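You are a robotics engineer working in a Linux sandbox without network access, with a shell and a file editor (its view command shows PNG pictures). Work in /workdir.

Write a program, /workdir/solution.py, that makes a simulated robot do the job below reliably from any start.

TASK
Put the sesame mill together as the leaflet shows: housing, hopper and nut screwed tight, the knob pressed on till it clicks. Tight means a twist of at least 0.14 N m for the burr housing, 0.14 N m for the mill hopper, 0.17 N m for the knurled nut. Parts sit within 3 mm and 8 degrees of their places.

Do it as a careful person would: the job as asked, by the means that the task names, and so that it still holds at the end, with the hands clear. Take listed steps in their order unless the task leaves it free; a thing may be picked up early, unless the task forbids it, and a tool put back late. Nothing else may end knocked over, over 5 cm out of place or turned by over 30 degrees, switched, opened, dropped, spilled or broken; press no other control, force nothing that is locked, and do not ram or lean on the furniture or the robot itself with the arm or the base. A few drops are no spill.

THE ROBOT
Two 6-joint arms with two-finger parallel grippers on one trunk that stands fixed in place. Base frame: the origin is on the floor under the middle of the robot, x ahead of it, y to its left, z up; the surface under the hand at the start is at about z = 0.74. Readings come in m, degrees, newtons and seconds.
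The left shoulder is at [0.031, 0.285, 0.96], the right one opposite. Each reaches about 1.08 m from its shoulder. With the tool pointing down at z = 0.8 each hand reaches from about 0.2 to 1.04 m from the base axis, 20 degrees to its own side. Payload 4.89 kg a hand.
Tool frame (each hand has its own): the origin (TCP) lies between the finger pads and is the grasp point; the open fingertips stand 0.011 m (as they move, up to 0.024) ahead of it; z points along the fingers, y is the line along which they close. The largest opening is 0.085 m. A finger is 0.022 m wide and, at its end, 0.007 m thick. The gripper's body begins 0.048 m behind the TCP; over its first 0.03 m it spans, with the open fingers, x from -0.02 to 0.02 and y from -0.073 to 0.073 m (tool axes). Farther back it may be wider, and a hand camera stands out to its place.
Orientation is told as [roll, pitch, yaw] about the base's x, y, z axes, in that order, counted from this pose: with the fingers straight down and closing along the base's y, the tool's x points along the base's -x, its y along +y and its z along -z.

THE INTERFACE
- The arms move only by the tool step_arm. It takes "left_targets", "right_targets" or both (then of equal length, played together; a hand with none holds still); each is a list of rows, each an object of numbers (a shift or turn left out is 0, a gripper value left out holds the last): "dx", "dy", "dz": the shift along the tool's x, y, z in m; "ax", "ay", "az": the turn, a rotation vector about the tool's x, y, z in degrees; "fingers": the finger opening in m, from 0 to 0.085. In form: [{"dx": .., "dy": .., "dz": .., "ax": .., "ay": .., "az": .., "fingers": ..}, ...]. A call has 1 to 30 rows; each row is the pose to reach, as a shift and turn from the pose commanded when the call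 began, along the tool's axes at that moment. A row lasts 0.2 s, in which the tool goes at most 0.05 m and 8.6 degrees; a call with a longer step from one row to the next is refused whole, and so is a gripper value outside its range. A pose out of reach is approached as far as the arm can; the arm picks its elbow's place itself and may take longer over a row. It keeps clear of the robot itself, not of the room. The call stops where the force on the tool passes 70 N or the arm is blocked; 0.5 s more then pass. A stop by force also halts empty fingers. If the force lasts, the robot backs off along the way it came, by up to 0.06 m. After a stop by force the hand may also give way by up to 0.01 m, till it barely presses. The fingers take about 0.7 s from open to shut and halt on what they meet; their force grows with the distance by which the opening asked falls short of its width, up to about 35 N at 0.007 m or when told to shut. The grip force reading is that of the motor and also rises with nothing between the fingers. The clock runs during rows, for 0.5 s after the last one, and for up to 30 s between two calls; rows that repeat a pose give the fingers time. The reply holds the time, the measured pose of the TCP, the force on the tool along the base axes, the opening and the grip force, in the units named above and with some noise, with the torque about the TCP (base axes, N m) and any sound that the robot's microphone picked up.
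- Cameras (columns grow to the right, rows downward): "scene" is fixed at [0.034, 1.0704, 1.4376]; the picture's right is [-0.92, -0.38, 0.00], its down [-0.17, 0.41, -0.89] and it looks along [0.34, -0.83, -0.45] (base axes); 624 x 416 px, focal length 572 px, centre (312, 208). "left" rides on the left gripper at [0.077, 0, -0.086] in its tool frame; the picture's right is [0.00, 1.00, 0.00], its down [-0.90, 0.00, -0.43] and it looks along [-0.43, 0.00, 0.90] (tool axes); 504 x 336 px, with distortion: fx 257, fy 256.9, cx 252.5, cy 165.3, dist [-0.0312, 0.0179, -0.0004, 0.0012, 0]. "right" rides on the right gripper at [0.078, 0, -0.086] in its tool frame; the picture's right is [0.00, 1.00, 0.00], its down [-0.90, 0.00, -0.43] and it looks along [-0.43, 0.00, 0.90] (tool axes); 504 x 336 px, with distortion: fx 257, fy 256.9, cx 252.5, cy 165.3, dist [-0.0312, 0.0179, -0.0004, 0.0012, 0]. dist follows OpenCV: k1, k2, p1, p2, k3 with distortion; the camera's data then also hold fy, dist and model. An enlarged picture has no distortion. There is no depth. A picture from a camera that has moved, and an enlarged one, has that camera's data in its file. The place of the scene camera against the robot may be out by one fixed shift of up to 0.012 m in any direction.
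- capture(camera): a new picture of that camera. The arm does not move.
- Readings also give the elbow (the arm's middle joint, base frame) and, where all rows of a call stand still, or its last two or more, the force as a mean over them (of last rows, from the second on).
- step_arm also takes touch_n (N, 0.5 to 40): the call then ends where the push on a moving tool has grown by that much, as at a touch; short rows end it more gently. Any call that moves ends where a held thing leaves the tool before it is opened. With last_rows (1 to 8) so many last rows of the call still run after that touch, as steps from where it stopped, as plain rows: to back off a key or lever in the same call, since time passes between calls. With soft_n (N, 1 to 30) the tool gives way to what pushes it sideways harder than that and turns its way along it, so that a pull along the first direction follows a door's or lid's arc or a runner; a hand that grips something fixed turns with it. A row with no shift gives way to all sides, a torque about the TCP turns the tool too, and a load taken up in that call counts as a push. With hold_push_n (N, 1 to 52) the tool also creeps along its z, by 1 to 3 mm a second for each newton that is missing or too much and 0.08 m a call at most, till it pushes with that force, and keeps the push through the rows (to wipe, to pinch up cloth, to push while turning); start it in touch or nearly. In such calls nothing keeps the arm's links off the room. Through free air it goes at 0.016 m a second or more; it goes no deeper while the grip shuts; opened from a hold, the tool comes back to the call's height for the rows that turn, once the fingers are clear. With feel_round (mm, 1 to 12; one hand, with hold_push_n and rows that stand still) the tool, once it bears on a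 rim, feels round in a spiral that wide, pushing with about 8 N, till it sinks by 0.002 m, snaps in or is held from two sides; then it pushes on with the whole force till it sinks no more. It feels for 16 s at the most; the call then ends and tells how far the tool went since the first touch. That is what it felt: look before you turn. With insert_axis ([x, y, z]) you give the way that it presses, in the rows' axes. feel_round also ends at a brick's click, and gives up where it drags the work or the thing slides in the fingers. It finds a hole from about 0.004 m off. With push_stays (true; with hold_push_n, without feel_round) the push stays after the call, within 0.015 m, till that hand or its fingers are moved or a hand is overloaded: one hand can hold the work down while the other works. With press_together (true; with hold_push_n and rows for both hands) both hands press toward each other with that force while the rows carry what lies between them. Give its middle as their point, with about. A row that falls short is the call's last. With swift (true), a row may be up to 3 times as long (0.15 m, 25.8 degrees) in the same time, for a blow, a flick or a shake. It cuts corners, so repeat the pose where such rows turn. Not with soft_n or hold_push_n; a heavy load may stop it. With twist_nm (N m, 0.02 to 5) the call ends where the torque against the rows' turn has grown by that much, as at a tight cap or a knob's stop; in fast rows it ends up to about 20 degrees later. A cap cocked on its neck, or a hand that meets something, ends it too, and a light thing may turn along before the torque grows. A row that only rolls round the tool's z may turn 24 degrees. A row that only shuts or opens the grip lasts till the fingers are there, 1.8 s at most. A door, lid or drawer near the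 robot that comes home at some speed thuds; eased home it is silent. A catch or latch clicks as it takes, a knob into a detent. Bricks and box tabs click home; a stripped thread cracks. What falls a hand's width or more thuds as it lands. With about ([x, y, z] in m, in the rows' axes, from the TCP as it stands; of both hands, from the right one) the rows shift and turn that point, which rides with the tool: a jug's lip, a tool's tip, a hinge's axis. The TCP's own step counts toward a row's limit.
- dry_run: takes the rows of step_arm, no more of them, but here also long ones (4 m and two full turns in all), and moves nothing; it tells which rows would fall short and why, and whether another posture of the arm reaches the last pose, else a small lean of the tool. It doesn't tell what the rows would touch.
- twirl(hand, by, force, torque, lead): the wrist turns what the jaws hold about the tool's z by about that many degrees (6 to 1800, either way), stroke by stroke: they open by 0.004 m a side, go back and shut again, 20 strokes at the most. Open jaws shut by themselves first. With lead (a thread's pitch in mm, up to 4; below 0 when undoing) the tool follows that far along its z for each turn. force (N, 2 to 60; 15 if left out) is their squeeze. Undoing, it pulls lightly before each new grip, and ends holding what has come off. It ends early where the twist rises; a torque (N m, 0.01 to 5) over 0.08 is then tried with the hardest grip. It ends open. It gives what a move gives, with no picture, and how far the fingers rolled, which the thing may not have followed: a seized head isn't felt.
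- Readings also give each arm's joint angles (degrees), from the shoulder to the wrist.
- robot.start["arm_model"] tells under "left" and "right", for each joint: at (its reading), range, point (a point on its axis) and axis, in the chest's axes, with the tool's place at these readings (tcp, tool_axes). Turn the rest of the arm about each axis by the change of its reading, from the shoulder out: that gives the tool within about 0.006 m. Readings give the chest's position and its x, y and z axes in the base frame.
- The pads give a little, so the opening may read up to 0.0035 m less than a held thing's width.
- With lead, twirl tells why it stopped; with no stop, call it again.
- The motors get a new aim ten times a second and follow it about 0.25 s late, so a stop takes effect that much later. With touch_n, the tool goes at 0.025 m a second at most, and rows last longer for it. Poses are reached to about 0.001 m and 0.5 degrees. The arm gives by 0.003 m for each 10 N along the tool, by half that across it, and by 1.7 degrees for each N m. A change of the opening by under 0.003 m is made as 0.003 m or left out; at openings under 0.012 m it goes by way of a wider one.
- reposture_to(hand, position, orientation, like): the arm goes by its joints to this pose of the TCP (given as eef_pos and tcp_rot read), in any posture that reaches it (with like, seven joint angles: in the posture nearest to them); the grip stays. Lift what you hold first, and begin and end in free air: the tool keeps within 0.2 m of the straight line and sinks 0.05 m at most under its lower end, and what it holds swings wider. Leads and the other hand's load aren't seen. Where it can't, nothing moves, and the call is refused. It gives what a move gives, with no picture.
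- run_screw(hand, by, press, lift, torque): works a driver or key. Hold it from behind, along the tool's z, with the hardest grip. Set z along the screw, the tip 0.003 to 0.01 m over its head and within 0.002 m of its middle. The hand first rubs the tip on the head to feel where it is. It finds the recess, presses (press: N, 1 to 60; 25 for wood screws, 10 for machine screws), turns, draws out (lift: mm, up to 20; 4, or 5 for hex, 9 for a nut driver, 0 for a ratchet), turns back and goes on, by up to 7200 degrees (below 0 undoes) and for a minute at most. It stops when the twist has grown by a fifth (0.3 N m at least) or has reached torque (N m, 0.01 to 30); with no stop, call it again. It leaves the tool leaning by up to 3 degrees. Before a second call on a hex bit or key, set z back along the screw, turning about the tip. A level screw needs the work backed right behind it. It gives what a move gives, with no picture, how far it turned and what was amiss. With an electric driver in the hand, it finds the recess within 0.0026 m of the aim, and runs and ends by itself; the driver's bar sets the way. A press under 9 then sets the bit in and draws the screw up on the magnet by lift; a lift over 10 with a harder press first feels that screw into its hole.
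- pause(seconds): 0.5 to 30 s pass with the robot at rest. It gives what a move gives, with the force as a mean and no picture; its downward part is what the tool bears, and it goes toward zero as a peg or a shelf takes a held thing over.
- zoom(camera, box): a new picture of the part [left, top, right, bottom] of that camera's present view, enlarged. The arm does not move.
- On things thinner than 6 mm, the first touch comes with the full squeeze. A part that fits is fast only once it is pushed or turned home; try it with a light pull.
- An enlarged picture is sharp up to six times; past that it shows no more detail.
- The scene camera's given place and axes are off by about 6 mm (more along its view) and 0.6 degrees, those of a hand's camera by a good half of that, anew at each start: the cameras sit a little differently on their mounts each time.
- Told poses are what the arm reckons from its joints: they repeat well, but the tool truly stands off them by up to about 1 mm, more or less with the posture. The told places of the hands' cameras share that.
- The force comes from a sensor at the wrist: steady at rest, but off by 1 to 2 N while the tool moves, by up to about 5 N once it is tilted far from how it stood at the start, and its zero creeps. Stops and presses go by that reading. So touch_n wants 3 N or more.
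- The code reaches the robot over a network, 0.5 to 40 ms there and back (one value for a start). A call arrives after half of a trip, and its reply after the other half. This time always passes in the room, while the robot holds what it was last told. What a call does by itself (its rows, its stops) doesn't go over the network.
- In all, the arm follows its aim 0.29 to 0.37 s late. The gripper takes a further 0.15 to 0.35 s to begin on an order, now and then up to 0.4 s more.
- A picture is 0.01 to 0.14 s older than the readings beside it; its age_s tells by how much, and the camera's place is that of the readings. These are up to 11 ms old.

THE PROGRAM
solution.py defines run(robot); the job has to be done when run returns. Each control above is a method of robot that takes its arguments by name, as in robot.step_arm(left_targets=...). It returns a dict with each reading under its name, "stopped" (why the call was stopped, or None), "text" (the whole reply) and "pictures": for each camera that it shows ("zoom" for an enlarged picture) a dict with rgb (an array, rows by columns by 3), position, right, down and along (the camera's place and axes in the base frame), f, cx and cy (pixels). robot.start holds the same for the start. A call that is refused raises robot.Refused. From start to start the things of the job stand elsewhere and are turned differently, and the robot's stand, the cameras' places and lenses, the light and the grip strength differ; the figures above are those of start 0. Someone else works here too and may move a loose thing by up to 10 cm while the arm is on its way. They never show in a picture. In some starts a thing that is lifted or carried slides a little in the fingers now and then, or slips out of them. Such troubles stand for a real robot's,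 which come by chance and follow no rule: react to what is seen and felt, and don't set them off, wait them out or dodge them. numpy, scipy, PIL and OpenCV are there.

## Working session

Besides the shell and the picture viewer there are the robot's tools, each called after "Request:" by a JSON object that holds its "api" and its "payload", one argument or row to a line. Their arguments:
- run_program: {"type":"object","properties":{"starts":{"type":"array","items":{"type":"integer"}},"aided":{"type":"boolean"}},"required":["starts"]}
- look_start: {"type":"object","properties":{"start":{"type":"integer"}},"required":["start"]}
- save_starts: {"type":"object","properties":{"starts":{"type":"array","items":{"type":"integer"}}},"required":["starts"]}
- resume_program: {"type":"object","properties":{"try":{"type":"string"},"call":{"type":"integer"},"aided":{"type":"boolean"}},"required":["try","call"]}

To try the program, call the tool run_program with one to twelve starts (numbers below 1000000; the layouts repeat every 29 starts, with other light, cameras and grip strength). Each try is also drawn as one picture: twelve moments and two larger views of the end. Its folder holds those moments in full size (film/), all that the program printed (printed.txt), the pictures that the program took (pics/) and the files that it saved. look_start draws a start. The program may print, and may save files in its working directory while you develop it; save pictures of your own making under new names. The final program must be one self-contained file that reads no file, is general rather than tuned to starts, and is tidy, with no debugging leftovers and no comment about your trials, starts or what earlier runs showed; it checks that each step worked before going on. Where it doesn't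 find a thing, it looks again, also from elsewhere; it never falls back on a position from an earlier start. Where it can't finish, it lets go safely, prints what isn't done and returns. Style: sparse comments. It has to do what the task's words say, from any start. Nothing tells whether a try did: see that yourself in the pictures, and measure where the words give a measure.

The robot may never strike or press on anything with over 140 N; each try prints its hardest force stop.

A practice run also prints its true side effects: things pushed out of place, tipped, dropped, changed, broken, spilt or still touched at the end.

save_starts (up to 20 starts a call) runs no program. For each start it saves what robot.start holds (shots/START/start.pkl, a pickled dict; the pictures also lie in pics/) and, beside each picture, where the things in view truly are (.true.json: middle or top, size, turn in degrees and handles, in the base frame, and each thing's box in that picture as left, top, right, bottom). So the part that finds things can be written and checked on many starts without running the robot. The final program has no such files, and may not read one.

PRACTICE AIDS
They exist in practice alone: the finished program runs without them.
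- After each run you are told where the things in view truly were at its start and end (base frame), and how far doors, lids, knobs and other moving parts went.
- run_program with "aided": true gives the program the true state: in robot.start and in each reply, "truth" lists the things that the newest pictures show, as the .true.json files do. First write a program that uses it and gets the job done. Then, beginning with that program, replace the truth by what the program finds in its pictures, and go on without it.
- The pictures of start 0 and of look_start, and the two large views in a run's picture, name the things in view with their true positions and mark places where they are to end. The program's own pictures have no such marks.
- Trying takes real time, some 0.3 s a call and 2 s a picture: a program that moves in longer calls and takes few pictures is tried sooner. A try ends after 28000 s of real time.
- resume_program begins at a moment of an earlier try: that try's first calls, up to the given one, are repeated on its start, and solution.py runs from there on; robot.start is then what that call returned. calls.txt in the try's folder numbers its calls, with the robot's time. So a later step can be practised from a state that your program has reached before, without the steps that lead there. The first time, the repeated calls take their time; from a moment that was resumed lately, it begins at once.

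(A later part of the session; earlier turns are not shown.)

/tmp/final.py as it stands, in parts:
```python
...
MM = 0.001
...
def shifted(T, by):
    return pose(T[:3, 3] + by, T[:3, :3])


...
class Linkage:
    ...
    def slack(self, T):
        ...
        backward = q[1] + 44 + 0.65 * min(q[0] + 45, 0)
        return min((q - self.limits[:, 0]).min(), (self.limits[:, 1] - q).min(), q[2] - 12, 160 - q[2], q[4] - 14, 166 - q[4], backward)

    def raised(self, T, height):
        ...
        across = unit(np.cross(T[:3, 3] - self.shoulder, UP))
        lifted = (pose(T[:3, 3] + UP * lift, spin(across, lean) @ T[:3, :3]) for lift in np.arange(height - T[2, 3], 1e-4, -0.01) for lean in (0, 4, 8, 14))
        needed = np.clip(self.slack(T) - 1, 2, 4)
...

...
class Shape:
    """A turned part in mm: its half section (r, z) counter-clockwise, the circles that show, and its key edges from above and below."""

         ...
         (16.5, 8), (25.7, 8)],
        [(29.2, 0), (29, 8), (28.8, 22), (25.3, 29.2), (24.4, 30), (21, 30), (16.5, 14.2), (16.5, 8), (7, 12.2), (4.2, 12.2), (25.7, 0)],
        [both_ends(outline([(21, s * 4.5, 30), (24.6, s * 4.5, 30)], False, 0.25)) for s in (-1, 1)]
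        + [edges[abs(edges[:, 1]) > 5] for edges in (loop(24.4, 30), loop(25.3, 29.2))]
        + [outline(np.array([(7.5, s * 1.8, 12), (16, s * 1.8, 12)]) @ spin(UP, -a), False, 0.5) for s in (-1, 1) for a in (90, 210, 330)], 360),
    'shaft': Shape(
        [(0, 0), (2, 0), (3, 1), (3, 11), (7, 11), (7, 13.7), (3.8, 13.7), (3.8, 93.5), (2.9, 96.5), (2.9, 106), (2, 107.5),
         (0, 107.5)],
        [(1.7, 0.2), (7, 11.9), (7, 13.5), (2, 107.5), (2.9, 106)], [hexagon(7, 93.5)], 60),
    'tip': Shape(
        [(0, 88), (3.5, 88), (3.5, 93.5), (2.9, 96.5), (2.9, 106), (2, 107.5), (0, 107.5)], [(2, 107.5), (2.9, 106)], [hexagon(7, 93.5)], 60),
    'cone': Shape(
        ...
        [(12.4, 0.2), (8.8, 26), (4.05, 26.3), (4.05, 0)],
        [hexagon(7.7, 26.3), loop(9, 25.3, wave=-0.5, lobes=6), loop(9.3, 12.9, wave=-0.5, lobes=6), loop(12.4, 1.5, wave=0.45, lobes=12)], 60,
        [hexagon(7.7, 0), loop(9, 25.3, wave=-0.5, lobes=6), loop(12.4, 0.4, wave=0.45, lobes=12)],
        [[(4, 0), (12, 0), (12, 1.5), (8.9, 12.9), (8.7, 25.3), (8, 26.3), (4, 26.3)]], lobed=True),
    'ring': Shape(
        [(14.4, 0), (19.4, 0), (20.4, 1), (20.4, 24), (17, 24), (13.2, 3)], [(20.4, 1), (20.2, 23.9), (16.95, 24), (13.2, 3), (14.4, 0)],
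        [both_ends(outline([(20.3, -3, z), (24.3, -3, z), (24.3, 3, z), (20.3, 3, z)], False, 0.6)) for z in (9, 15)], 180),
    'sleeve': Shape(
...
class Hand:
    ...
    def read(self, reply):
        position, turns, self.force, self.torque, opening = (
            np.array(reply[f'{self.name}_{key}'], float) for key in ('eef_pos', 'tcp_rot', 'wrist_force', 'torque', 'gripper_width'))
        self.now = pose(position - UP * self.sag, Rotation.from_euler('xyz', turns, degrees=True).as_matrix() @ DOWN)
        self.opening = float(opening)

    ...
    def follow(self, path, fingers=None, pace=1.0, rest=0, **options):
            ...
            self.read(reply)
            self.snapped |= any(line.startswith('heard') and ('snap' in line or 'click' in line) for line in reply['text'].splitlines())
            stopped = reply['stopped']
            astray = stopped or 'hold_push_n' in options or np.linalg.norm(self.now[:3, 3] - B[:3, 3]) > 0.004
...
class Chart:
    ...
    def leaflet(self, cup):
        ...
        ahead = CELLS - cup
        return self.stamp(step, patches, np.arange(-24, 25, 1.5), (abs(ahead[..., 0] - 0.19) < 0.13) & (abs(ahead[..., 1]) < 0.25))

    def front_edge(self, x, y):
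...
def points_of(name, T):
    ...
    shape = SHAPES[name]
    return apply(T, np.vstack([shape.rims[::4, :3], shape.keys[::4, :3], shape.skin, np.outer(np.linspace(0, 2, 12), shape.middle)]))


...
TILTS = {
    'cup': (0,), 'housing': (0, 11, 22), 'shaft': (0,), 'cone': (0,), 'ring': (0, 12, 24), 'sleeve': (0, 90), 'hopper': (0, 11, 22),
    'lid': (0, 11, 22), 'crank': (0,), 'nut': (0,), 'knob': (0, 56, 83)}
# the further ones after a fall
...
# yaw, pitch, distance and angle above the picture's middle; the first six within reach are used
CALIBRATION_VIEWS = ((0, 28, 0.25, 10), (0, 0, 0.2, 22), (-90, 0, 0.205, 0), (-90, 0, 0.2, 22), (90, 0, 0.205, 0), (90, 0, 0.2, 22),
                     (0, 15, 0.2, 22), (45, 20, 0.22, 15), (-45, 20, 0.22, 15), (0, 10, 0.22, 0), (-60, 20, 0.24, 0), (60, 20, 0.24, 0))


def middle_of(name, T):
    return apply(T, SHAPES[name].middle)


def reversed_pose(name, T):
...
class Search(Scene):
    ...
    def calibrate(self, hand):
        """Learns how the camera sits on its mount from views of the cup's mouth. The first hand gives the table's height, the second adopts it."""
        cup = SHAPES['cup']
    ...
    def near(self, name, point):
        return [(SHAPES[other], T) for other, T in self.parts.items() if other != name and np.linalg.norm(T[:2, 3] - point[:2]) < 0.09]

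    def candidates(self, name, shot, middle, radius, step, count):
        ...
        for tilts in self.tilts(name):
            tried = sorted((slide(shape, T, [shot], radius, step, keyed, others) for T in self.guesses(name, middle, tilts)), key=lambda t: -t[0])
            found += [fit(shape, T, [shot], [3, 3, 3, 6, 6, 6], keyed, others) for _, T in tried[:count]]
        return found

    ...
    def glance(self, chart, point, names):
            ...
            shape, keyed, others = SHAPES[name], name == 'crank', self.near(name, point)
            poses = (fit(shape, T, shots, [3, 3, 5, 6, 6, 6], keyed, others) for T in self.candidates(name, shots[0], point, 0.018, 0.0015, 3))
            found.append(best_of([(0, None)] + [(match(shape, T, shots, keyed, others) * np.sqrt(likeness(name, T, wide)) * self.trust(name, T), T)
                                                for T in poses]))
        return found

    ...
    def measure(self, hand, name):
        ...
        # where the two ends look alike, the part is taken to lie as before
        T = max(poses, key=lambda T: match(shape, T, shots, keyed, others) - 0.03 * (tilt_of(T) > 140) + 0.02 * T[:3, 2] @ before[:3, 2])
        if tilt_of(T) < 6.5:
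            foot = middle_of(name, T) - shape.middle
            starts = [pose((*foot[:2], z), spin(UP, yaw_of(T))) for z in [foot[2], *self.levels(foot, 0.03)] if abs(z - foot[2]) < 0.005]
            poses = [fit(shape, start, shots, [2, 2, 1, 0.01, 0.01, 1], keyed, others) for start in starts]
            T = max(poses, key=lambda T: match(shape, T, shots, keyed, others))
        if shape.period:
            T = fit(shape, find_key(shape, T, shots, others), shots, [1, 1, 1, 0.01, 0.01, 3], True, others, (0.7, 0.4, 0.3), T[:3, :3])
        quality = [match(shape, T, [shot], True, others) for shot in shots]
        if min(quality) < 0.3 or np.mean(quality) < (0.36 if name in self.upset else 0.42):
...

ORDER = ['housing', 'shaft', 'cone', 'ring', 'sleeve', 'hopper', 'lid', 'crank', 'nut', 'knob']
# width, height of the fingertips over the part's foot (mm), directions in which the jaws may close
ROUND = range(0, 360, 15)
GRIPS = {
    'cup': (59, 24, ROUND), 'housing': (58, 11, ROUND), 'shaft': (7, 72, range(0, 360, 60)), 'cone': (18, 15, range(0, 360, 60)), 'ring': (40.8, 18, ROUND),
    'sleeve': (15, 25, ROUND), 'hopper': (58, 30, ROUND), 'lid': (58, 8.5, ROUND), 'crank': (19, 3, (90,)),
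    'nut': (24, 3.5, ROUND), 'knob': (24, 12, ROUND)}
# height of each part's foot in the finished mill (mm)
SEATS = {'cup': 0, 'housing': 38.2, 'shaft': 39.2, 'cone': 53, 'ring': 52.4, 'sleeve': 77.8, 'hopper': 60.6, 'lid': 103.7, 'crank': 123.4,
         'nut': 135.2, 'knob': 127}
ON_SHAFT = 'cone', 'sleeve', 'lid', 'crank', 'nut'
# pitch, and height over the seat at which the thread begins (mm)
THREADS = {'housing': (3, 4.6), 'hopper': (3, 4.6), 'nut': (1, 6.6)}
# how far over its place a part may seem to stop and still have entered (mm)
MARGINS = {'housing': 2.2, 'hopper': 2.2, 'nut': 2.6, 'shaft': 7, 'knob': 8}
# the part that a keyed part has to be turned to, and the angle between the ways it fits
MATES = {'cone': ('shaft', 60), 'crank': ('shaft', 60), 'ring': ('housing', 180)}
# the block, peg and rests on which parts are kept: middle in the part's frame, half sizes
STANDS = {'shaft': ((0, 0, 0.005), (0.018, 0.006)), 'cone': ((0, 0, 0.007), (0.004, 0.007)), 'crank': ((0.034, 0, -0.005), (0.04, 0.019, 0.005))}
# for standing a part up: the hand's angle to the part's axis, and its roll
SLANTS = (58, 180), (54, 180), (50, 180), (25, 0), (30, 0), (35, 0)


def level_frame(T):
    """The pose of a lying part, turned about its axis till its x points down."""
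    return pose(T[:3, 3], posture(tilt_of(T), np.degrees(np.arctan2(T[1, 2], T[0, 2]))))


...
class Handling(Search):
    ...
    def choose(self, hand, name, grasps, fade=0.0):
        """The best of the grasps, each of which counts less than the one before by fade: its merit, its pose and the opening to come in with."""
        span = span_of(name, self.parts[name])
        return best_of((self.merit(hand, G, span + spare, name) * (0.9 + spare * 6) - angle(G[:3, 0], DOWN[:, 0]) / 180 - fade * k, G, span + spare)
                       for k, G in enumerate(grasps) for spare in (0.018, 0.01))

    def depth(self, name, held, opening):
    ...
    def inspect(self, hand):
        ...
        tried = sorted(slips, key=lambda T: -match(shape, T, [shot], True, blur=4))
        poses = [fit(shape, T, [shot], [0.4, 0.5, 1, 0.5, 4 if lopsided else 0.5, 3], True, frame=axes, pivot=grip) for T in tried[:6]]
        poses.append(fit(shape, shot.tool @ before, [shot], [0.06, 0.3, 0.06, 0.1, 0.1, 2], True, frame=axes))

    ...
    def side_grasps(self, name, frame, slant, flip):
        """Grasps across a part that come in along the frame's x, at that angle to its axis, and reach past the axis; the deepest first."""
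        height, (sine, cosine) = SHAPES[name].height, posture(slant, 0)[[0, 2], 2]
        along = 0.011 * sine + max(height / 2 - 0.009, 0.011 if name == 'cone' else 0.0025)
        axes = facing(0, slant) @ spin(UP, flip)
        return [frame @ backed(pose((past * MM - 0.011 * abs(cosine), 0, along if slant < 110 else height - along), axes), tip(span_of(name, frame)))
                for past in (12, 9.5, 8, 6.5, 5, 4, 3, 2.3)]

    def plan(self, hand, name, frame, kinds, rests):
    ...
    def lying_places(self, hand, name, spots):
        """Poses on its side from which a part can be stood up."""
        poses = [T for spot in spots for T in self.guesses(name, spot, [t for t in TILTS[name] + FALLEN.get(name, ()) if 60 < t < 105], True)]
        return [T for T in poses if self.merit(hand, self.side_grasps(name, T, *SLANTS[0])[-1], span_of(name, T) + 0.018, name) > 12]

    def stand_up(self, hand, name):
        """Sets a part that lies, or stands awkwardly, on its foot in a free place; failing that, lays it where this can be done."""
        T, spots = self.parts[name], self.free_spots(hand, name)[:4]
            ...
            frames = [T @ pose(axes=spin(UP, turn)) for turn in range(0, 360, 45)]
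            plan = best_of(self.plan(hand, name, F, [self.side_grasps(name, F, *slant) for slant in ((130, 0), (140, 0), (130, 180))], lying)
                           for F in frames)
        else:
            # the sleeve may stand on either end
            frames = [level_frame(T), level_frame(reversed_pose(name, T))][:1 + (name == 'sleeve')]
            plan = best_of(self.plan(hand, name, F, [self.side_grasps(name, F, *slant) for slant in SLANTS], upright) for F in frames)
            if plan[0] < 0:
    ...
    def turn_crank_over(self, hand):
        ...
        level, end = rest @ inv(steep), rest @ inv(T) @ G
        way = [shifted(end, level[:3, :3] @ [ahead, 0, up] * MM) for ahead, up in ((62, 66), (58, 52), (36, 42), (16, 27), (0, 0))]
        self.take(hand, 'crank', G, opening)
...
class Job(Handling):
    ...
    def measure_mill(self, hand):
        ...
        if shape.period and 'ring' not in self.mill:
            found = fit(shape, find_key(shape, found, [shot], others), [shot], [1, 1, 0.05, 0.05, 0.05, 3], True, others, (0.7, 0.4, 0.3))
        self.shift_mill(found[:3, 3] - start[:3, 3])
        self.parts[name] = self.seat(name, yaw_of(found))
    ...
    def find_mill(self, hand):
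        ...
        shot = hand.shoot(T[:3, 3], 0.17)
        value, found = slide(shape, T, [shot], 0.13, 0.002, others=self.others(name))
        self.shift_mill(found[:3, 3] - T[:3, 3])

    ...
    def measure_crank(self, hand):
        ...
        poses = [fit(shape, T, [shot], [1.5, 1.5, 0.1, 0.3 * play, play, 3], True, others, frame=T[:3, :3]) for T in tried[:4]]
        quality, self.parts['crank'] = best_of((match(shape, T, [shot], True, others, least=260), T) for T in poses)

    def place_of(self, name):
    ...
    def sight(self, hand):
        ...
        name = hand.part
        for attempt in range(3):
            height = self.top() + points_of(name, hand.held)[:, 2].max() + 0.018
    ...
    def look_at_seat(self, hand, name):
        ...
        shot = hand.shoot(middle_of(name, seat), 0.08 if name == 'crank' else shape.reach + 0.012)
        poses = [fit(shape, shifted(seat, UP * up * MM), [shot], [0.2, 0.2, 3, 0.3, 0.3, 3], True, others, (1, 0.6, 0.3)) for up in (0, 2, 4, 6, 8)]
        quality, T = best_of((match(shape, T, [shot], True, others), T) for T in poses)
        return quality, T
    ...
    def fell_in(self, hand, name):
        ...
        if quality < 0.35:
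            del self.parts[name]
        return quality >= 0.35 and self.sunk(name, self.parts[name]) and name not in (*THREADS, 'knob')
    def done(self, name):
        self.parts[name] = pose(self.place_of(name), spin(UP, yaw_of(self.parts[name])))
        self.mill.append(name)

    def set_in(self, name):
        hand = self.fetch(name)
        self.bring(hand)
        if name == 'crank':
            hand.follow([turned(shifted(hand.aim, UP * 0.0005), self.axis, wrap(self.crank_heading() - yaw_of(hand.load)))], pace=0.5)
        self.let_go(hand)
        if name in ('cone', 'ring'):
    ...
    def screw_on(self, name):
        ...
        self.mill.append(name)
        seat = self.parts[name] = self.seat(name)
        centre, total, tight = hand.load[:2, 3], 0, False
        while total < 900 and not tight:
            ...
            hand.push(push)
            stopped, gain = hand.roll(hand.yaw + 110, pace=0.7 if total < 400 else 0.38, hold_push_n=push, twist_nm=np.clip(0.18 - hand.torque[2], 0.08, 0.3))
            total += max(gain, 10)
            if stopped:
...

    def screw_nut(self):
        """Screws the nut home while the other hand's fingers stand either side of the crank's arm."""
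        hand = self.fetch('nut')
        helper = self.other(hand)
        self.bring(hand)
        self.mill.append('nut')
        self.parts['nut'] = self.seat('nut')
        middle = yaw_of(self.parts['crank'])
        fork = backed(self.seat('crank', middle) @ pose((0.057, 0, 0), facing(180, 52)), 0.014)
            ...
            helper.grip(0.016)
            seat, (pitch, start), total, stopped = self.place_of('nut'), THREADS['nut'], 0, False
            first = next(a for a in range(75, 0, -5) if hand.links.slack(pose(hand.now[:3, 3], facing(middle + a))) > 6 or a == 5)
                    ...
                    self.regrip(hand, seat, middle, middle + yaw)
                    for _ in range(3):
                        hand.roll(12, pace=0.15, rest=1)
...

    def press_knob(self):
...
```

```bash
cd /workdir && cp -r src /tmp/src_v5 && cat > /tmp/e.py <<'EOF'
exec(open('/workdir/tools/ed.py').read())
sub('kin', """        return min((q - self.limits[:, 0]).min(), (self.limits[:, 1] - q).min(), q[2] - 12, 160 - q[2], q[4] - 14, 166 - q[4], backward)
""", """        return min(*(q - self.limits[:, 0]), *(self.limits[:, 1] - q), q[2] - 12, 160 - q[2], q[4] - 14, 166 - q[4], backward)
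""")
sub('kin', """T[:3, :3]) for lift in np.arange(height - T[2, 3], 1e-4, -0.01) for lean""", """T[:3, :3])
                  for lift in np.arange(height - T[2, 3], 1e-4, -0.01) for lean""")
sub('shapes', '''"""A turned part in mm: its half section (r, z) counter-clockwise, the circles that show, and its key edges from above and below."""''',
    '''"""A turned part in mm: its half section (r, z) counter-clockwise, the circles that show, its key edges above and below."""''')
sub('shapes', "(16.5, 14.2), (16.5, 8), (7, 12.2), (4.2, 12.2), (25.7, 0)],", "(16.5, 14.2), (16.5, 8), (7, 12.2),\n         (4.2, 12.2), (25.7, 0)],")
sub('shapes', "False, 0.5) for s in (-1, 1) for a in (90, 210, 330)], 360),", "False, 0.5)\n           for s in (-1, 1) for a in (90, 210, 330)], 360),")
sub('shapes', "(0, 107.5)], [(2, 107.5), (2.9, 106)], [hexagon(7, 93.5)], 60),", "(0, 107.5)],\n        [(2, 107.5), (2.9, 106)], [hexagon(7, 93.5)], 60),")
sub('shapes', "loop(9.3, 12.9, wave=-0.5, lobes=6), loop(12.4, 1.5", "loop(9.3, 12.9, wave=-0.5, lobes=6),\n         loop(12.4, 1.5")
sub('shapes', "(17, 24), (13.2, 3)], [(20.4, 1),", "(17, 24), (13.2, 3)],\n        [(20.4, 1),")
sub('hand', """        position, turns, self.force, self.torque, opening = (
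            np.array(reply[f'{self.name}_{key}'], float) for key in ('eef_pos', 'tcp_rot', 'wrist_force', 'torque', 'gripper_width'))
""", """        keys = 'eef_pos', 'tcp_rot', 'wrist_force', 'torque', 'gripper_width'
        position, turns, self.force, self.torque, opening = (np.array(reply[f'{self.name}_{key}'], float) for key in keys)
""")
sub('hand', """            self.snapped |= any(line.startswith('heard') and ('snap' in line or 'click' in line) for line in reply['text'].splitlines())
""", """            sounds = [line for line in reply['text'].splitlines() if line.startswith('heard')]
            self.snapped |= any('snap' in line or 'click' in line for line in sounds)
""")
sub('survey', """        return self.stamp(step, patches, np.arange(-24, 25, 1.5), (abs(ahead[..., 0] - 0.19) < 0.13) & (abs(ahead[..., 1]) < 0.25))
""", """        behind_cup = (abs(ahead[..., 0] - 0.19) < 0.13) & (abs(ahead[..., 1]) < 0.25)
        return self.stamp(step, patches, np.arange(-24, 25, 1.5), behind_cup)
""")
sub('scene', """    return apply(T, np.vstack([shape.rims[::4, :3], shape.keys[::4, :3], shape.skin, np.outer(np.linspace(0, 2, 12), shape.middle)]))
""", """    axis = np.outer(np.linspace(0, 2, 12), shape.middle)
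    return apply(T, np.vstack([shape.rims[::4, :3], shape.keys[::4, :3], shape.skin, axis]))
""")
sub('search', """'sleeve': (0, 90), 'hopper': (0, 11, 22),
    'lid'""", """'sleeve': (0, 90),
    'hopper': (0, 11, 22), 'lid'""")
span('search', "CALIBRATION_VIEWS = (", "\n\n\ndef middle_of", """CALIBRATION_VIEWS = (
    (0, 28, 0.25, 10), (0, 0, 0.2, 22), (-90, 0, 0.205, 0), (-90, 0, 0.2, 22), (90, 0, 0.205, 0), (90, 0, 0.2, 22),
    (0, 15, 0.2, 22), (45, 20, 0.22, 15), (-45, 20, 0.22, 15), (0, 10, 0.22, 0), (-60, 20, 0.24, 0), (60, 20, 0.24, 0))""")
sub('search', '''"""Learns how the camera sits on its mount from views of the cup's mouth. The first hand gives the table's height, the second adopts it."""''',
    '''"""Learns from views of the cup's mouth how the camera sits on its mount; the first hand also gives the table's height."""''')
sub('search', "for other, T in self.parts.items() if other != name and np.linalg.norm(T[:2, 3] - point[:2]) < 0.09]",
    "for other, T in self.parts.items()\n                if other != name and np.linalg.norm(T[:2, 3] - point[:2]) < 0.09]")
sub('search', """            tried = sorted((slide(shape, T, [shot], radius, step, keyed, others) for T in self.guesses(name, middle, tilts)), key=lambda t: -t[0])
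""", """            tried = [slide(shape, T, [shot], radius, step, keyed, others) for T in self.guesses(name, middle, tilts)]
            tried.sort(key=lambda entry: -entry[0])
""")
sub('search', """            poses = (fit(shape, T, shots, [3, 3, 5, 6, 6, 6], keyed, others) for T in self.candidates(name, shots[0], point, 0.018, 0.0015, 3))
            found.append(best_of([(0, None)] + [(match(shape, T, shots, keyed, others) * np.sqrt(likeness(name, T, wide)) * self.trust(name, T), T)
                                                for T in poses]))
""", """            starts = self.candidates(name, shots[0], point, 0.018, 0.0015, 3)
            poses = [fit(shape, T, shots, [3, 3, 5, 6, 6, 6], keyed, others) for T in starts]
            merits = [match(shape, T, shots, keyed, others) * np.sqrt(likeness(name, T, wide)) * self.trust(name, T) for T in poses]
            found.append(best_of([(0, None), *zip(merits, poses)]))
""")
sub('search', """        T = max(poses, key=lambda T: match(shape, T, shots, keyed, others) - 0.03 * (tilt_of(T) > 140) + 0.02 * T[:3, 2] @ before[:3, 2])
""", """        priors = [0.02 * T[:3, 2] @ before[:3, 2] - 0.03 * (tilt_of(T) > 140) for T in poses]
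        T = best_of((match(shape, T, shots, keyed, others) + prior, T) for T, prior in zip(poses, priors))[1]
""")
sub('search', """            starts = [pose((*foot[:2], z), spin(UP, yaw_of(T))) for z in [foot[2], *self.levels(foot, 0.03)] if abs(z - foot[2]) < 0.005]
""", """            heights = [z for z in (foot[2], *self.levels(foot, 0.03)) if abs(z - foot[2]) < 0.005]
            starts = [pose((*foot[:2], z), spin(UP, yaw_of(T))) for z in heights]
""")
sub('search', """            T = fit(shape, find_key(shape, T, shots, others), shots, [1, 1, 1, 0.01, 0.01, 3], True, others, (0.7, 0.4, 0.3), T[:3, :3])
""", """            start = find_key(shape, T, shots, others)
            T = fit(shape, start, shots, [1, 1, 1, 0.01, 0.01, 3], True, others, (0.7, 0.4, 0.3), T[:3, :3])
""")
span('job', "ORDER = [", "def level_frame", '''ORDER = ['housing', 'shaft', 'cone', 'ring', 'sleeve', 'hopper', 'lid', 'crank', 'nut', 'knob']
ON_SHAFT = 'cone', 'sleeve', 'lid', 'crank', 'nut'
ROUND, FLATS = range(0, 360, 15), range(0, 360, 60)
# width, height of the fingertips over the part's foot (mm), directions in which the jaws may close
GRIPS = {
    'cup': (59, 24, ROUND), 'housing': (58, 11, ROUND), 'shaft': (7, 72, FLATS), 'cone': (18, 15, FLATS),
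    'ring': (40.8, 18, ROUND), 'sleeve': (15, 25, ROUND), 'hopper': (58, 30, ROUND), 'lid': (58, 8.5, ROUND),
    'crank': (19, 3, (90,)), 'nut': (24, 3.5, ROUND), 'knob': (24, 12, ROUND)}
# height of each part's foot in the finished mill (mm)
SEATS = {
    'cup': 0, 'housing': 38.2, 'shaft': 39.2, 'cone': 53, 'ring': 52.4, 'sleeve': 77.8, 'hopper': 60.6, 'lid': 103.7,
    'crank': 123.4, 'nut': 135.2, 'knob': 127}
# pitch, and height over the seat at which the thread begins (mm)
THREADS = {'housing': (3, 4.6), 'hopper': (3, 4.6), 'nut': (1, 6.6)}
# how far short a part may seem to stop and still have entered (mm)
MARGINS = {'housing': 2.2, 'hopper': 2.2, 'nut': 2.6, 'shaft': 7, 'knob': 8}
# the part that a keyed part has to be turned to, and the angle between the ways it fits
MATES = {'cone': ('shaft', 60), 'crank': ('shaft', 60), 'ring': ('housing', 180)}
# the block, peg and rests on which parts are kept: middle in the part's frame, half sizes
STANDS = {
    'shaft': ((0, 0, 0.005), (0.018, 0.006)), 'cone': ((0, 0, 0.007), (0.004, 0.007)),
    'crank': ((0.034, 0, -0.005), (0.04, 0.019, 0.005))}
# for standing a part up: the hand's angle to the part's axis, and its roll
SLANTS = (58, 180), (54, 180), (50, 180), (25, 0), (30, 0), (35, 0)


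''')
sub('job', '''"""The best of the grasps, each of which counts less than the one before by fade: its merit, its pose and the opening to come in with."""''',
    '''"""Merit, pose and opening of the best grasp; each counts less than the one before by fade."""''')
sub('job', """        return best_of((self.merit(hand, G, span + spare, name) * (0.9 + spare * 6) - angle(G[:3, 0], DOWN[:, 0]) / 180 - fade * k, G, span + spare)
                       for k, G in enumerate(grasps) for spare in (0.018, 0.01))
""", """        costs = [angle(G[:3, 0], DOWN[:, 0]) / 180 + fade * k for k, G in enumerate(grasps)]
        return best_of((self.merit(hand, G, span + spare, name) * (0.9 + spare * 6) - cost, G, span + spare)
                       for G, cost in zip(grasps, costs) for spare in (0.018, 0.01))
""")
sub('job', """        poses = [fit(shape, T, [shot], [0.4, 0.5, 1, 0.5, 4 if lopsided else 0.5, 3], True, frame=axes, pivot=grip) for T in tried[:6]]
""", """        slack = [0.4, 0.5, 1, 0.5, 4 if lopsided else 0.5, 3]
        poses = [fit(shape, T, [shot], slack, True, frame=axes, pivot=grip) for T in tried[:6]]
""")
sub('job', '''"""Grasps across a part that come in along the frame's x, at that angle to its axis, and reach past the axis; the deepest first."""''',
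    '''"""Grasps that come in along the frame's x at that angle to the part's axis, and reach past it; the deepest first."""''')
sub('job', """        axes = facing(0, slant) @ spin(UP, flip)
        return [frame @ backed(pose((past * MM - 0.011 * abs(cosine), 0, along if slant < 110 else height - along), axes), tip(span_of(name, frame)))
                for past in (12, 9.5, 8, 6.5, 5, 4, 3, 2.3)]
""", """        fingertips = pose((-0.011 * abs(cosine), 0, along if slant < 110 else height - along), facing(0, slant) @ spin(UP, flip))
        G = backed(fingertips, tip(span_of(name, frame)))
        return [frame @ shifted(G, (past * MM, 0, 0)) for past in (12, 9.5, 8, 6.5, 5, 4, 3, 2.3)]
""")
sub('job', """        poses = [T for spot in spots for T in self.guesses(name, spot, [t for t in TILTS[name] + FALLEN.get(name, ()) if 60 < t < 105], True)]
        return [T for T in poses if self.merit(hand, self.side_grasps(name, T, *SLANTS[0])[-1], span_of(name, T) + 0.018, name) > 12]
""", """        tilts = [tilt for tilt in TILTS[name] + FALLEN.get(name, ()) if 60 < tilt < 105]
        return [T for spot in spots for T in self.guesses(name, spot, tilts, True)
                if self.merit(hand, self.side_grasps(name, T, *SLANTS[0])[-1], span_of(name, T) + 0.018, name) > 12]
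""")
sub('job', '''"""Sets a part that lies, or stands awkwardly, on its foot in a free place; failing that, lays it where this can be done."""''',
    '''"""Sets a part that lies or stands awkwardly on its foot in a free place; failing that, lays it where this can be done."""''')
sub('job', """            plan = best_of(self.plan(hand, name, F, [self.side_grasps(name, F, *slant) for slant in ((130, 0), (140, 0), (130, 180))], lying)
                           for F in frames)
""", """            slants = (130, 0), (140, 0), (130, 180)
            plan = best_of(self.plan(hand, name, F, [self.side_grasps(name, F, *s) for s in slants], lying) for F in frames)
""")
sub('job', "[self.side_grasps(name, F, *slant) for slant in SLANTS], upright) for F in frames)", "[self.side_grasps(name, F, *s) for s in SLANTS], upright) for F in frames)")
sub('job', "way = [shifted(end, level[:3, :3] @ [ahead, 0, up] * MM) for ahead, up in (", "way = [shifted(end, level[:3, :3] @ [x, 0, z] * MM) for x, z in (")
sub('job', """            found = fit(shape, find_key(shape, found, [shot], others), [shot], [1, 1, 0.05, 0.05, 0.05, 3], True, others, (0.7, 0.4, 0.3))
""", """            found = find_key(shape, found, [shot], others)
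            found = fit(shape, found, [shot], [1, 1, 0.05, 0.05, 0.05, 3], True, others, (0.7, 0.4, 0.3))
""")
sub('job', """        poses = [fit(shape, shifted(seat, UP * up * MM), [shot], [0.2, 0.2, 3, 0.3, 0.3, 3], True, others, (1, 0.6, 0.3)) for up in (0, 2, 4, 6, 8)]
""", """        starts = [shifted(seat, UP * up * MM) for up in (0, 2, 4, 6, 8)]
        poses = [fit(shape, T, [shot], [0.2, 0.2, 3, 0.3, 0.3, 3], True, others, (1, 0.6, 0.3)) for T in starts]
""")
sub('job', """            hand.follow([turned(shifted(hand.aim, UP * 0.0005), self.axis, wrap(self.crank_heading() - yaw_of(hand.load)))], pace=0.5)
""", """            turn = wrap(self.crank_heading() - yaw_of(hand.load))
            hand.follow([turned(shifted(hand.aim, UP * 0.0005), self.axis, turn)], pace=0.5)
""")
sub('job', """            stopped, gain = hand.roll(hand.yaw + 110, pace=0.7 if total < 400 else 0.38, hold_push_n=push, twist_nm=np.clip(0.18 - hand.torque[2], 0.08, 0.3))
""", """            twist = np.clip(0.18 - hand.torque[2], 0.08, 0.3)
            stopped, gain = hand.roll(hand.yaw + 110, pace=0.7 if total < 400 else 0.38, hold_push_n=push, twist_nm=twist)
""")
sub('job', """        above = pose(np.r_[self.parts['knob'][:2, 3], hand.aim[2, 3]], facing(yaw_of(self.parts['crank']) - 90 * np.sign(self.parts['crank'][1, 0])))
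""", """        heading = yaw_of(self.parts['crank'])
        above = pose(np.r_[self.parts['knob'][:2, 3], hand.aim[2, 3]], facing(heading - 90 * np.sign(heading)))
""")
sub('job', """        step = {'housing': self.screw_on, 'hopper': self.screw_on, 'nut': lambda _: self.screw_nut(), 'knob': lambda _: self.press_knob()}.get(name, self.set_in)
        for attempt in range(8):
            try:
                return step(name)
""", """        steps = {'housing': self.screw_on, 'hopper': self.screw_on, 'nut': self.screw_nut, 'knob': self.press_knob}
        for attempt in range(8):
            try:
                return steps.get(name, self.set_in)(name)
""")
sub('job', "    def screw_nut(self):", "    def screw_nut(self, name):")
sub('job', "    def press_knob(self):", "    def press_knob(self, name):")
sub('job', "hand = self.fetch('nut')", "hand = self.fetch(name)")
sub('job', "        self.mill.append('nut')\n        self.parts['nut'] = self.seat('nut')", "        self.mill.append(name)\n        self.parts[name] = self.seat(name)")
sub('job', "self.place_of('nut'), THREADS['nut'], 0, False", "self.place_of(name), THREADS[name], 0, False")
sub('job', "        self.parts['nut'] = self.seat('nut')\n        self.park(helper)", "        self.parts[name] = self.seat(name)\n        self.park(helper)")
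sub('job', "hand = self.fetch('knob')", "hand = self.fetch(name)")
sub('job', "np.r_[self.parts['knob'][:2, 3]", "np.r_[self.parts[name][:2, 3]")
sub('job', "del self.parts['knob']", "del self.parts[name]")
sub('job', "self.mill.append('knob')", "self.mill.append(name)")
sub('job', """        value, found = slide(shape, T, [shot], 0.13, 0.002, others=self.others(name))
        note('find', name, [shot], found, 'match %.2f' % value)  # DEV""", """        found = slide(shape, T, [shot], 0.13, 0.002, others=self.others(name))[1]
        note('find', name, [shot], found)  # DEV""")
sub('job', """        quality, self.parts['crank'] = best_of((match(shape, T, [shot], True, others, least=260), T) for T in poses)
        note('crank', 'crank', [shot], self.parts['crank'], 'match %.2f' % quality)  # DEV""", """        self.parts['crank'] = max(poses, key=lambda T: match(shape, T, [shot], True, others, least=260))
        note('crank', 'crank', [shot], self.parts['crank'])  # DEV""")
s=open('/workdir/src/job.py').read().replace("for attempt in range(3):","for _ in range(3):"); open('/workdir/src/job.py','w').write(s)
EOF
python /tmp/e.py && python tools/build.py --final --out /tmp/final.py && awk 'length>132' /tmp/final.py; python tools/build.py --exp exp/f1.py --out /tmp/geo_sol.py && (SOL=/tmp/geo_sol.py timeout 500 python tools/geo.py 1 5 8 12 18 21 27 2>&1 | tail); python tools/build.py --out /tmp/sol.py && python tools/relocate.py "ring|knob|crank" 0 043_start101 2>&1 | tail -5; sed -n '/^class Job/,$p' /tmp/final.py | sed -n '150,400p'
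```

```text
1 ok rows 1607 calls 256 slack 16.0 ('knob', 'right', '(419.0 -509.0 772.7 t0.0>156 y0.0)', 'take', 'fetch') leaflet 58 ('crank',) [] [] 12s
5 ok rows 1601 calls 266 slack 6.0 ('knob', 'right', '(383.2 -201.8 800.5 t25.0>-175 y5.0)', 'travel', 'take') leaflet 30 ('knob',) ['knob5.0'] [] 14s
8 ok rows 1752 calls 277 slack 6.0 ('prep', 'left', '(891.5 66.0 864.6 t0.0>0 y45.0)', 'travel', 'locate') leaflet 44 ('ring',) [] [] 14s
12 ok rows 1780 calls 288 slack 2.0 ('lid', 'right', '(280.5 -445.8 831.6 t15.0>-90 y90.0)', 'travel', 'locate') leaflet 46 ('hopper',) ['lid9.9'] [] 20s
18 ok rows 1657 calls 257 slack 16.0 ('knob', 'right', '(682.1 -202.5 766.7 t50.0>-150 y-150.0)', 'set_down', 'stand_up') leaflet 22 ('ring',) [] [] 11s
21 ok rows 1754 calls 290 slack 3.0 ('hopper', 'right', '(269.2 -307.1 854.9 t0.0>0 y0.0)', 'travel', 'locate') leaflet 39 ('knob',) ['knob9.9'] [] 17s
27 ok rows 1574 calls 256 slack 24.0 ('nut', 'left', '(614.1 159.8 872.0 t52.0>95 y-85.0)', 'screw_nut', 'fit_part') leaflet 159 ('knob',) [] [] 9s
043_start101 182 ring was 714.2 361.5 740.3 tilt 0.0 yaw 113.6 0.74 0.71 now 714.2 361.5 740.3 tilt 0.0 yaw -66.4 0.74 0.71 ok 0.5s
043_start101 290 crank was 612.7 -223.0 758.7 tilt 0.0 yaw -86.5 0.81 0.74 now 612.7 -223.0 758.7 tilt 0.0 yaw -86.5 0.81 0.74 ok 1.2s
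043_start101 424 knob was 485.3 -513.2 750.2 tilt 83.1 yaw -45.4 0.67 0.69 now 485.3 -513.1 750.2 tilt 83.1 yaw -45.3 0.67 0.69 ok 0.5s
043_start101 442 knob was 493.6 -524.6 739.8 tilt 0.0 yaw -0.0 0.78 0.74 now 493.6 -524.6 739.8 tilt 0.0 yaw -0.0 0.78 0.74 ok 0.4s
        if 'crank' in self.mill:
            self.measure_crank(hand)
        if not self.inspect(hand):
            raise Failure(f'the {name} sits askew in the fingers')

    def work_in(self, hand, goal):
        """Eases the ring off the housing's rim into its bore; the mill may slide a little."""
        hand.push(6)
        if hand.now[2, 3] > goal[2, 3] + 0.011:
            hand.push(8, feel_round=2)
        self.shift_mill(hand.now[:3, 3] - goal[:3, 3])

    def bring(self, hand):
        """Lowers the held part on to its place, or as near as the shaft's tip lets the hand come."""
        name = hand.part
        start = THREADS[name][1] * MM if name in THREADS else 0
        for _ in range(3):
            self.sight(hand)
            goal = self.goal(hand, self.tool_yaw(hand))
            lean = self.parts['shaft'][:3, 2] * [0.1, 0.1, 0] if name in ON_SHAFT else 0
            entry = 0.016 if name == 'knob' else self.top() - self.place_of(name)[2]
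            palm = self.top() + 0.0015 - (goal[2, 3] + 0.048)
            above = shifted(goal, lean + UP * (entry + 0.005))
            self.travel(hand, above)
            hand.settle(above)
            path = [shifted(goal, lean + UP * (entry - 0.012))] * int(entry > 0.02)
            path.append(shifted(goal, lean * (name == 'nut') + UP * max(palm, start - 0.008)))
            hand.snapped = False
            touched = hand.follow(path, touch_n=5, rest=1)
            if name == 'ring' and touched and 0.012 < hand.now[2, 3] - goal[2, 3] < 0.018:
                self.work_in(hand, goal)
            entered = hand.now[2, 3] - goal[2, 3] < max(palm, start) + MARGINS.get(name, 3.5) * MM
            if entered and (touched or palm > -0.003) or name == 'knob' and hand.snapped:
                return
            hand.follow([shifted(hand.aim, UP * (above[2, 3] - hand.aim[2, 3]))], pace=0.5)
        raise Failure(f'the {name} does not go into its place')

    def look_at_seat(self, hand, name):
        """How well a part shows in or just over its place, and its pose there."""
        shape, others = SHAPES[name], self.others(name)
        seat = pose(self.place_of(name), spin(UP, yaw_of(self.parts[name])))
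        shot = hand.shoot(middle_of(name, seat), 0.08 if name == 'crank' else shape.reach + 0.012)
        starts = [shifted(seat, UP * up * MM) for up in (0, 2, 4, 6, 8)]
        poses = [fit(shape, T, [shot], [0.2, 0.2, 3, 0.3, 0.3, 3], True, others, (1, 0.6, 0.3)) for T in starts]
        quality, T = best_of((match(shape, T, [shot], True, others), T) for T in poses)
        return quality, T

    def sunk(self, name, T):
        return T[2, 3] - self.place_of(name)[2] < 0.0025

    def fell_in(self, hand, name):
        """Whether a part that slipped out has fallen into its place and needs nothing more."""
        if not self.over_place(name, hand.load):
            return False
        self.parts[name] = pose(self.place_of(name), spin(UP, yaw_of(hand.load)))
        self.travel(hand, self.view_from_above(hand, apply(self.parts[name], UP * SHAPES[name].height), 0.19, 8))
        quality, self.parts[name] = self.look_at_seat(hand, name)
        if quality < 0.35:
            del self.parts[name]
        return quality >= 0.35 and self.sunk(name, self.parts[name]) and name not in (*THREADS, 'knob')

    def done(self, name):
        self.parts[name] = pose(self.place_of(name), spin(UP, yaw_of(self.parts[name])))
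        self.mill.append(name)

    def set_in(self, name):
        hand = self.fetch(name)
        self.bring(hand)
        if name == 'crank':
            turn = wrap(self.crank_heading() - yaw_of(hand.load))
            hand.follow([turned(shifted(hand.aim, UP * 0.0005), self.axis, turn)], pace=0.5)
        self.let_go(hand)
        if name in ('cone', 'ring'):
            quality, self.parts[name] = self.look_at_seat(hand, name)
            if quality > 0.25 and not self.sunk(name, self.parts[name]):
                raise Failure(f'the {name} has not sunk to its seat')
        self.done(name)

    def screw_on(self, name):
        """Screws housing or hopper home; the push keeps the cup from turning along."""
        hand = self.fetch(name)
        self.bring(hand)
        self.mill.append(name)
        seat = self.parts[name] = self.seat(name)
        centre, total, tight = hand.load[:2, 3], 0, False
        while total < 900 and not tight:
            if wrap(hand.yaw + 110, 400) < 15 or hand.load[2, 3] < seat[2, 3] - 0.005:
                self.regrip(hand, np.r_[centre, max(hand.load[2, 3], seat[2, 3])], 0, 110)
            push = 10 if total < 400 else 15 if total < 600 else 19
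            hand.push(push)
            twist = np.clip(0.18 - hand.torque[2], 0.08, 0.3)
            stopped, gain = hand.roll(hand.yaw + 110, pace=0.7 if total < 400 else 0.38, hold_push_n=push, twist_nm=twist)
            total += max(gain, 10)
            if stopped:
                hand.push(push)
                total += hand.roll(9, pace=0.13, hold_push_n=push, rest=1)[1]
            # fingers that have slid far down would hold the part below as well
            tight = hand.torque[2] > 0.19 and total > 490 and -0.008 < hand.load[2, 3] - seat[2, 3] < 0.003
        self.let_go(hand)
        self.parts[name] = seat
        if not tight:
            raise Failure(f'the {name} is not screwed tight')

    def screw_nut(self, name):
        """Screws the nut home while the other hand's fingers stand either side of the crank's arm."""
        hand = self.fetch(name)
        helper = self.other(hand)
        self.bring(hand)
        self.mill.append(name)
        self.parts[name] = self.seat(name)
        middle = yaw_of(self.parts['crank'])
        fork = backed(self.seat('crank', middle) @ pose((0.057, 0, 0), facing(180, 52)), 0.014)
        self.travel(helper, backed(fork, 0.05), 0.04)
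        try:
            helper.follow([fork], touch_n=4)
            helper.grip(0.016)
            seat, (pitch, start), total, stopped = self.place_of(name), THREADS[name], 0, False
            first = next(a for a in range(75, 0, -5) if hand.links.slack(pose(hand.now[:3, 3], facing(middle + a))) > 6 or a == 5)
            while total < 2800 and not (stopped and total > 2400):
                if wrap(hand.yaw - middle + 75, 400) < 15:
                    self.regrip(hand, seat + UP * max(start - pitch * total / 360, 0) * MM, middle, middle + first)
                stopped, gain = hand.roll(wrap(hand.yaw - middle) + 75, twist_nm=np.clip(0.2 - hand.torque[2], 0.1, 0.3))
                total += max(gain, 15)
            twists = []
            # the pads slip on the knurl at about twice the twist asked for; short strokes keep the nut between them
            while len(twists) < 36 and sum(twist > 0.195 for twist in twists) < 4:
                for yaw in (first, -15, first - 30):
                    self.regrip(hand, seat, middle, middle + yaw)
                    for _ in range(3):
                        hand.roll(12, pace=0.15, rest=1)
                        twists.append(hand.torque[2])
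            self.let_go(hand)
        finally:
            helper.grip(0.04)
            helper.follow([backed(fork, 0.05)], pace=0.5)
        self.parts[name] = self.seat(name)
        self.park(helper)
        if max(twists) < 0.185:
            raise Failure('the nut is not screwed tight')

    def press_knob(self, name):
        """Sets the knob on the crank's pin and presses on its top with both fingertips till it clicks."""
        hand = self.fetch(name)
        self.bring(hand)
        self.let_go(hand)
        hand.grip(0.013)
        heading = yaw_of(self.parts['crank'])
        above = pose(np.r_[self.parts[name][:2, 3], hand.aim[2, 3]], facing(heading - 90 * np.sign(heading)))
        hand.follow([above], rest=1)
        hand.settle(above)
        touched = hand.follow([shifted(above, -UP * 0.016)], touch_n=4)
        for force in (14, 24, 34, 44):
            if touched and not hand.snapped:
                hand.push(force, 5)
        hand.ease()
        hand.follow([above], 0.04, pace=0.5)
        if not touched:
            del self.parts[name]
            raise Failure('the knob has fallen off its pin')
        self.mill.append(name)
        if not hand.snapped:
            raise Failure('the knob did not click')

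    def free_hands(self):
        """Puts back what is held; a part that is on the mill is only let go."""
        for hand in self.hands:
            try:
                if hand.part in self.mill:
                    self.let_go(hand)
                elif hand.part:
                    self.set_down(hand, self.origins[hand.part])
            except Dropped as trouble:
                print(f'On the way back {trouble}.')

    def draw_near(self):
        """Brings a cup that stands at the edge of the arms' reach a little nearer."""
        if min(hand.links.slack(pose(self.axis + UP * 0.19, DOWN)) for hand in self.hands) < 15:
            self.set_down(self.fetch('cup'), shifted(self.origins['cup'], -0.04 * unit(self.origins['cup'][:3, 3] * [1, 1, 0])))
            self.parts['cup'] = pose((*self.axis[:2], self.table))

    def prepare(self):
        for _ in range(3):
            self.find(['cup'])
            if 'cup' not in self.parts:
                break
            try:
                for hand in self.hands:
                    if not hand.misfit.any():
                        self.calibrate(hand)
                self.find(ORDER)
                return self.draw_near()
            except Failure as trouble:
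                print(f'Again: {trouble}.')
                del self.parts['cup']
        raise Failure('the cup was not found')

    def start_afresh(self):
        """Searches for all loose parts anew, as one may have been moved or taken for another."""
        loose = [name for name in ORDER if name not in self.mill]
        self.parts = {name: self.parts[name] for name in self.mill}
        self.blocked.clear()
        self.find(loose)

    def fit_part(self, name):
        steps = {'housing': self.screw_on, 'hopper': self.screw_on, 'nut': self.screw_nut, 'knob': self.press_knob}
        for attempt in range(8):
            try:
                return steps.get(name, self.set_in)(name)
            except Failure as trouble:
                self.upset.add(name)
                self.free_hands()
                if name in self.mill or attempt == 7:
                    raise
                if isinstance(trouble, Dropped) and self.fell_in(trouble.hand, name):
                    return self.done(name)
                print(f'Again: {trouble}.')
                if attempt in (2, 5):
                    self.start_afresh()


def run(robot):
    job = Job(robot)
    left = list(ORDER)
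    try:
        job.prepare()
        while left:
            job.fit_part(left[0])
            left.pop(0)
        print('The mill is put together.')
    except (Failure, robot.Refused) as trouble:
        print(f'Not finished: {trouble}. Not done: {", ".join(left)}.')
    for hand in job.hands * 2:
        try:
            job.park(hand)
        except (Failure, robot.Refused) as trouble:
            print(f'Not parked: {trouble}.')
```

```bash
cd /workdir; ls; ls runs | tail -20; wc -l src/*.py
```

```text
exp
geo18.pkl
pics
runs
shots
solution.py
src
src_old
start0
tools
039_start82
040_start1
040_start3
040_start6
040_start7
041_start3
042_start10
042_start11
042_start14
042_start20
043_start101
043_start107
043_start88
043_start90
043_start93
043_start94
043_start97
043_start98
044_start93
045_start93
  110 src/dev.py
   28 src/devmove.py
  137 src/hand.py
  637 src/job.py
  144 src/kin.py
  121 src/scene.py
  286 src/search.py
  155 src/shapes.py
   94 src/survey.py
  154 src/vision.py
 1866 total
```

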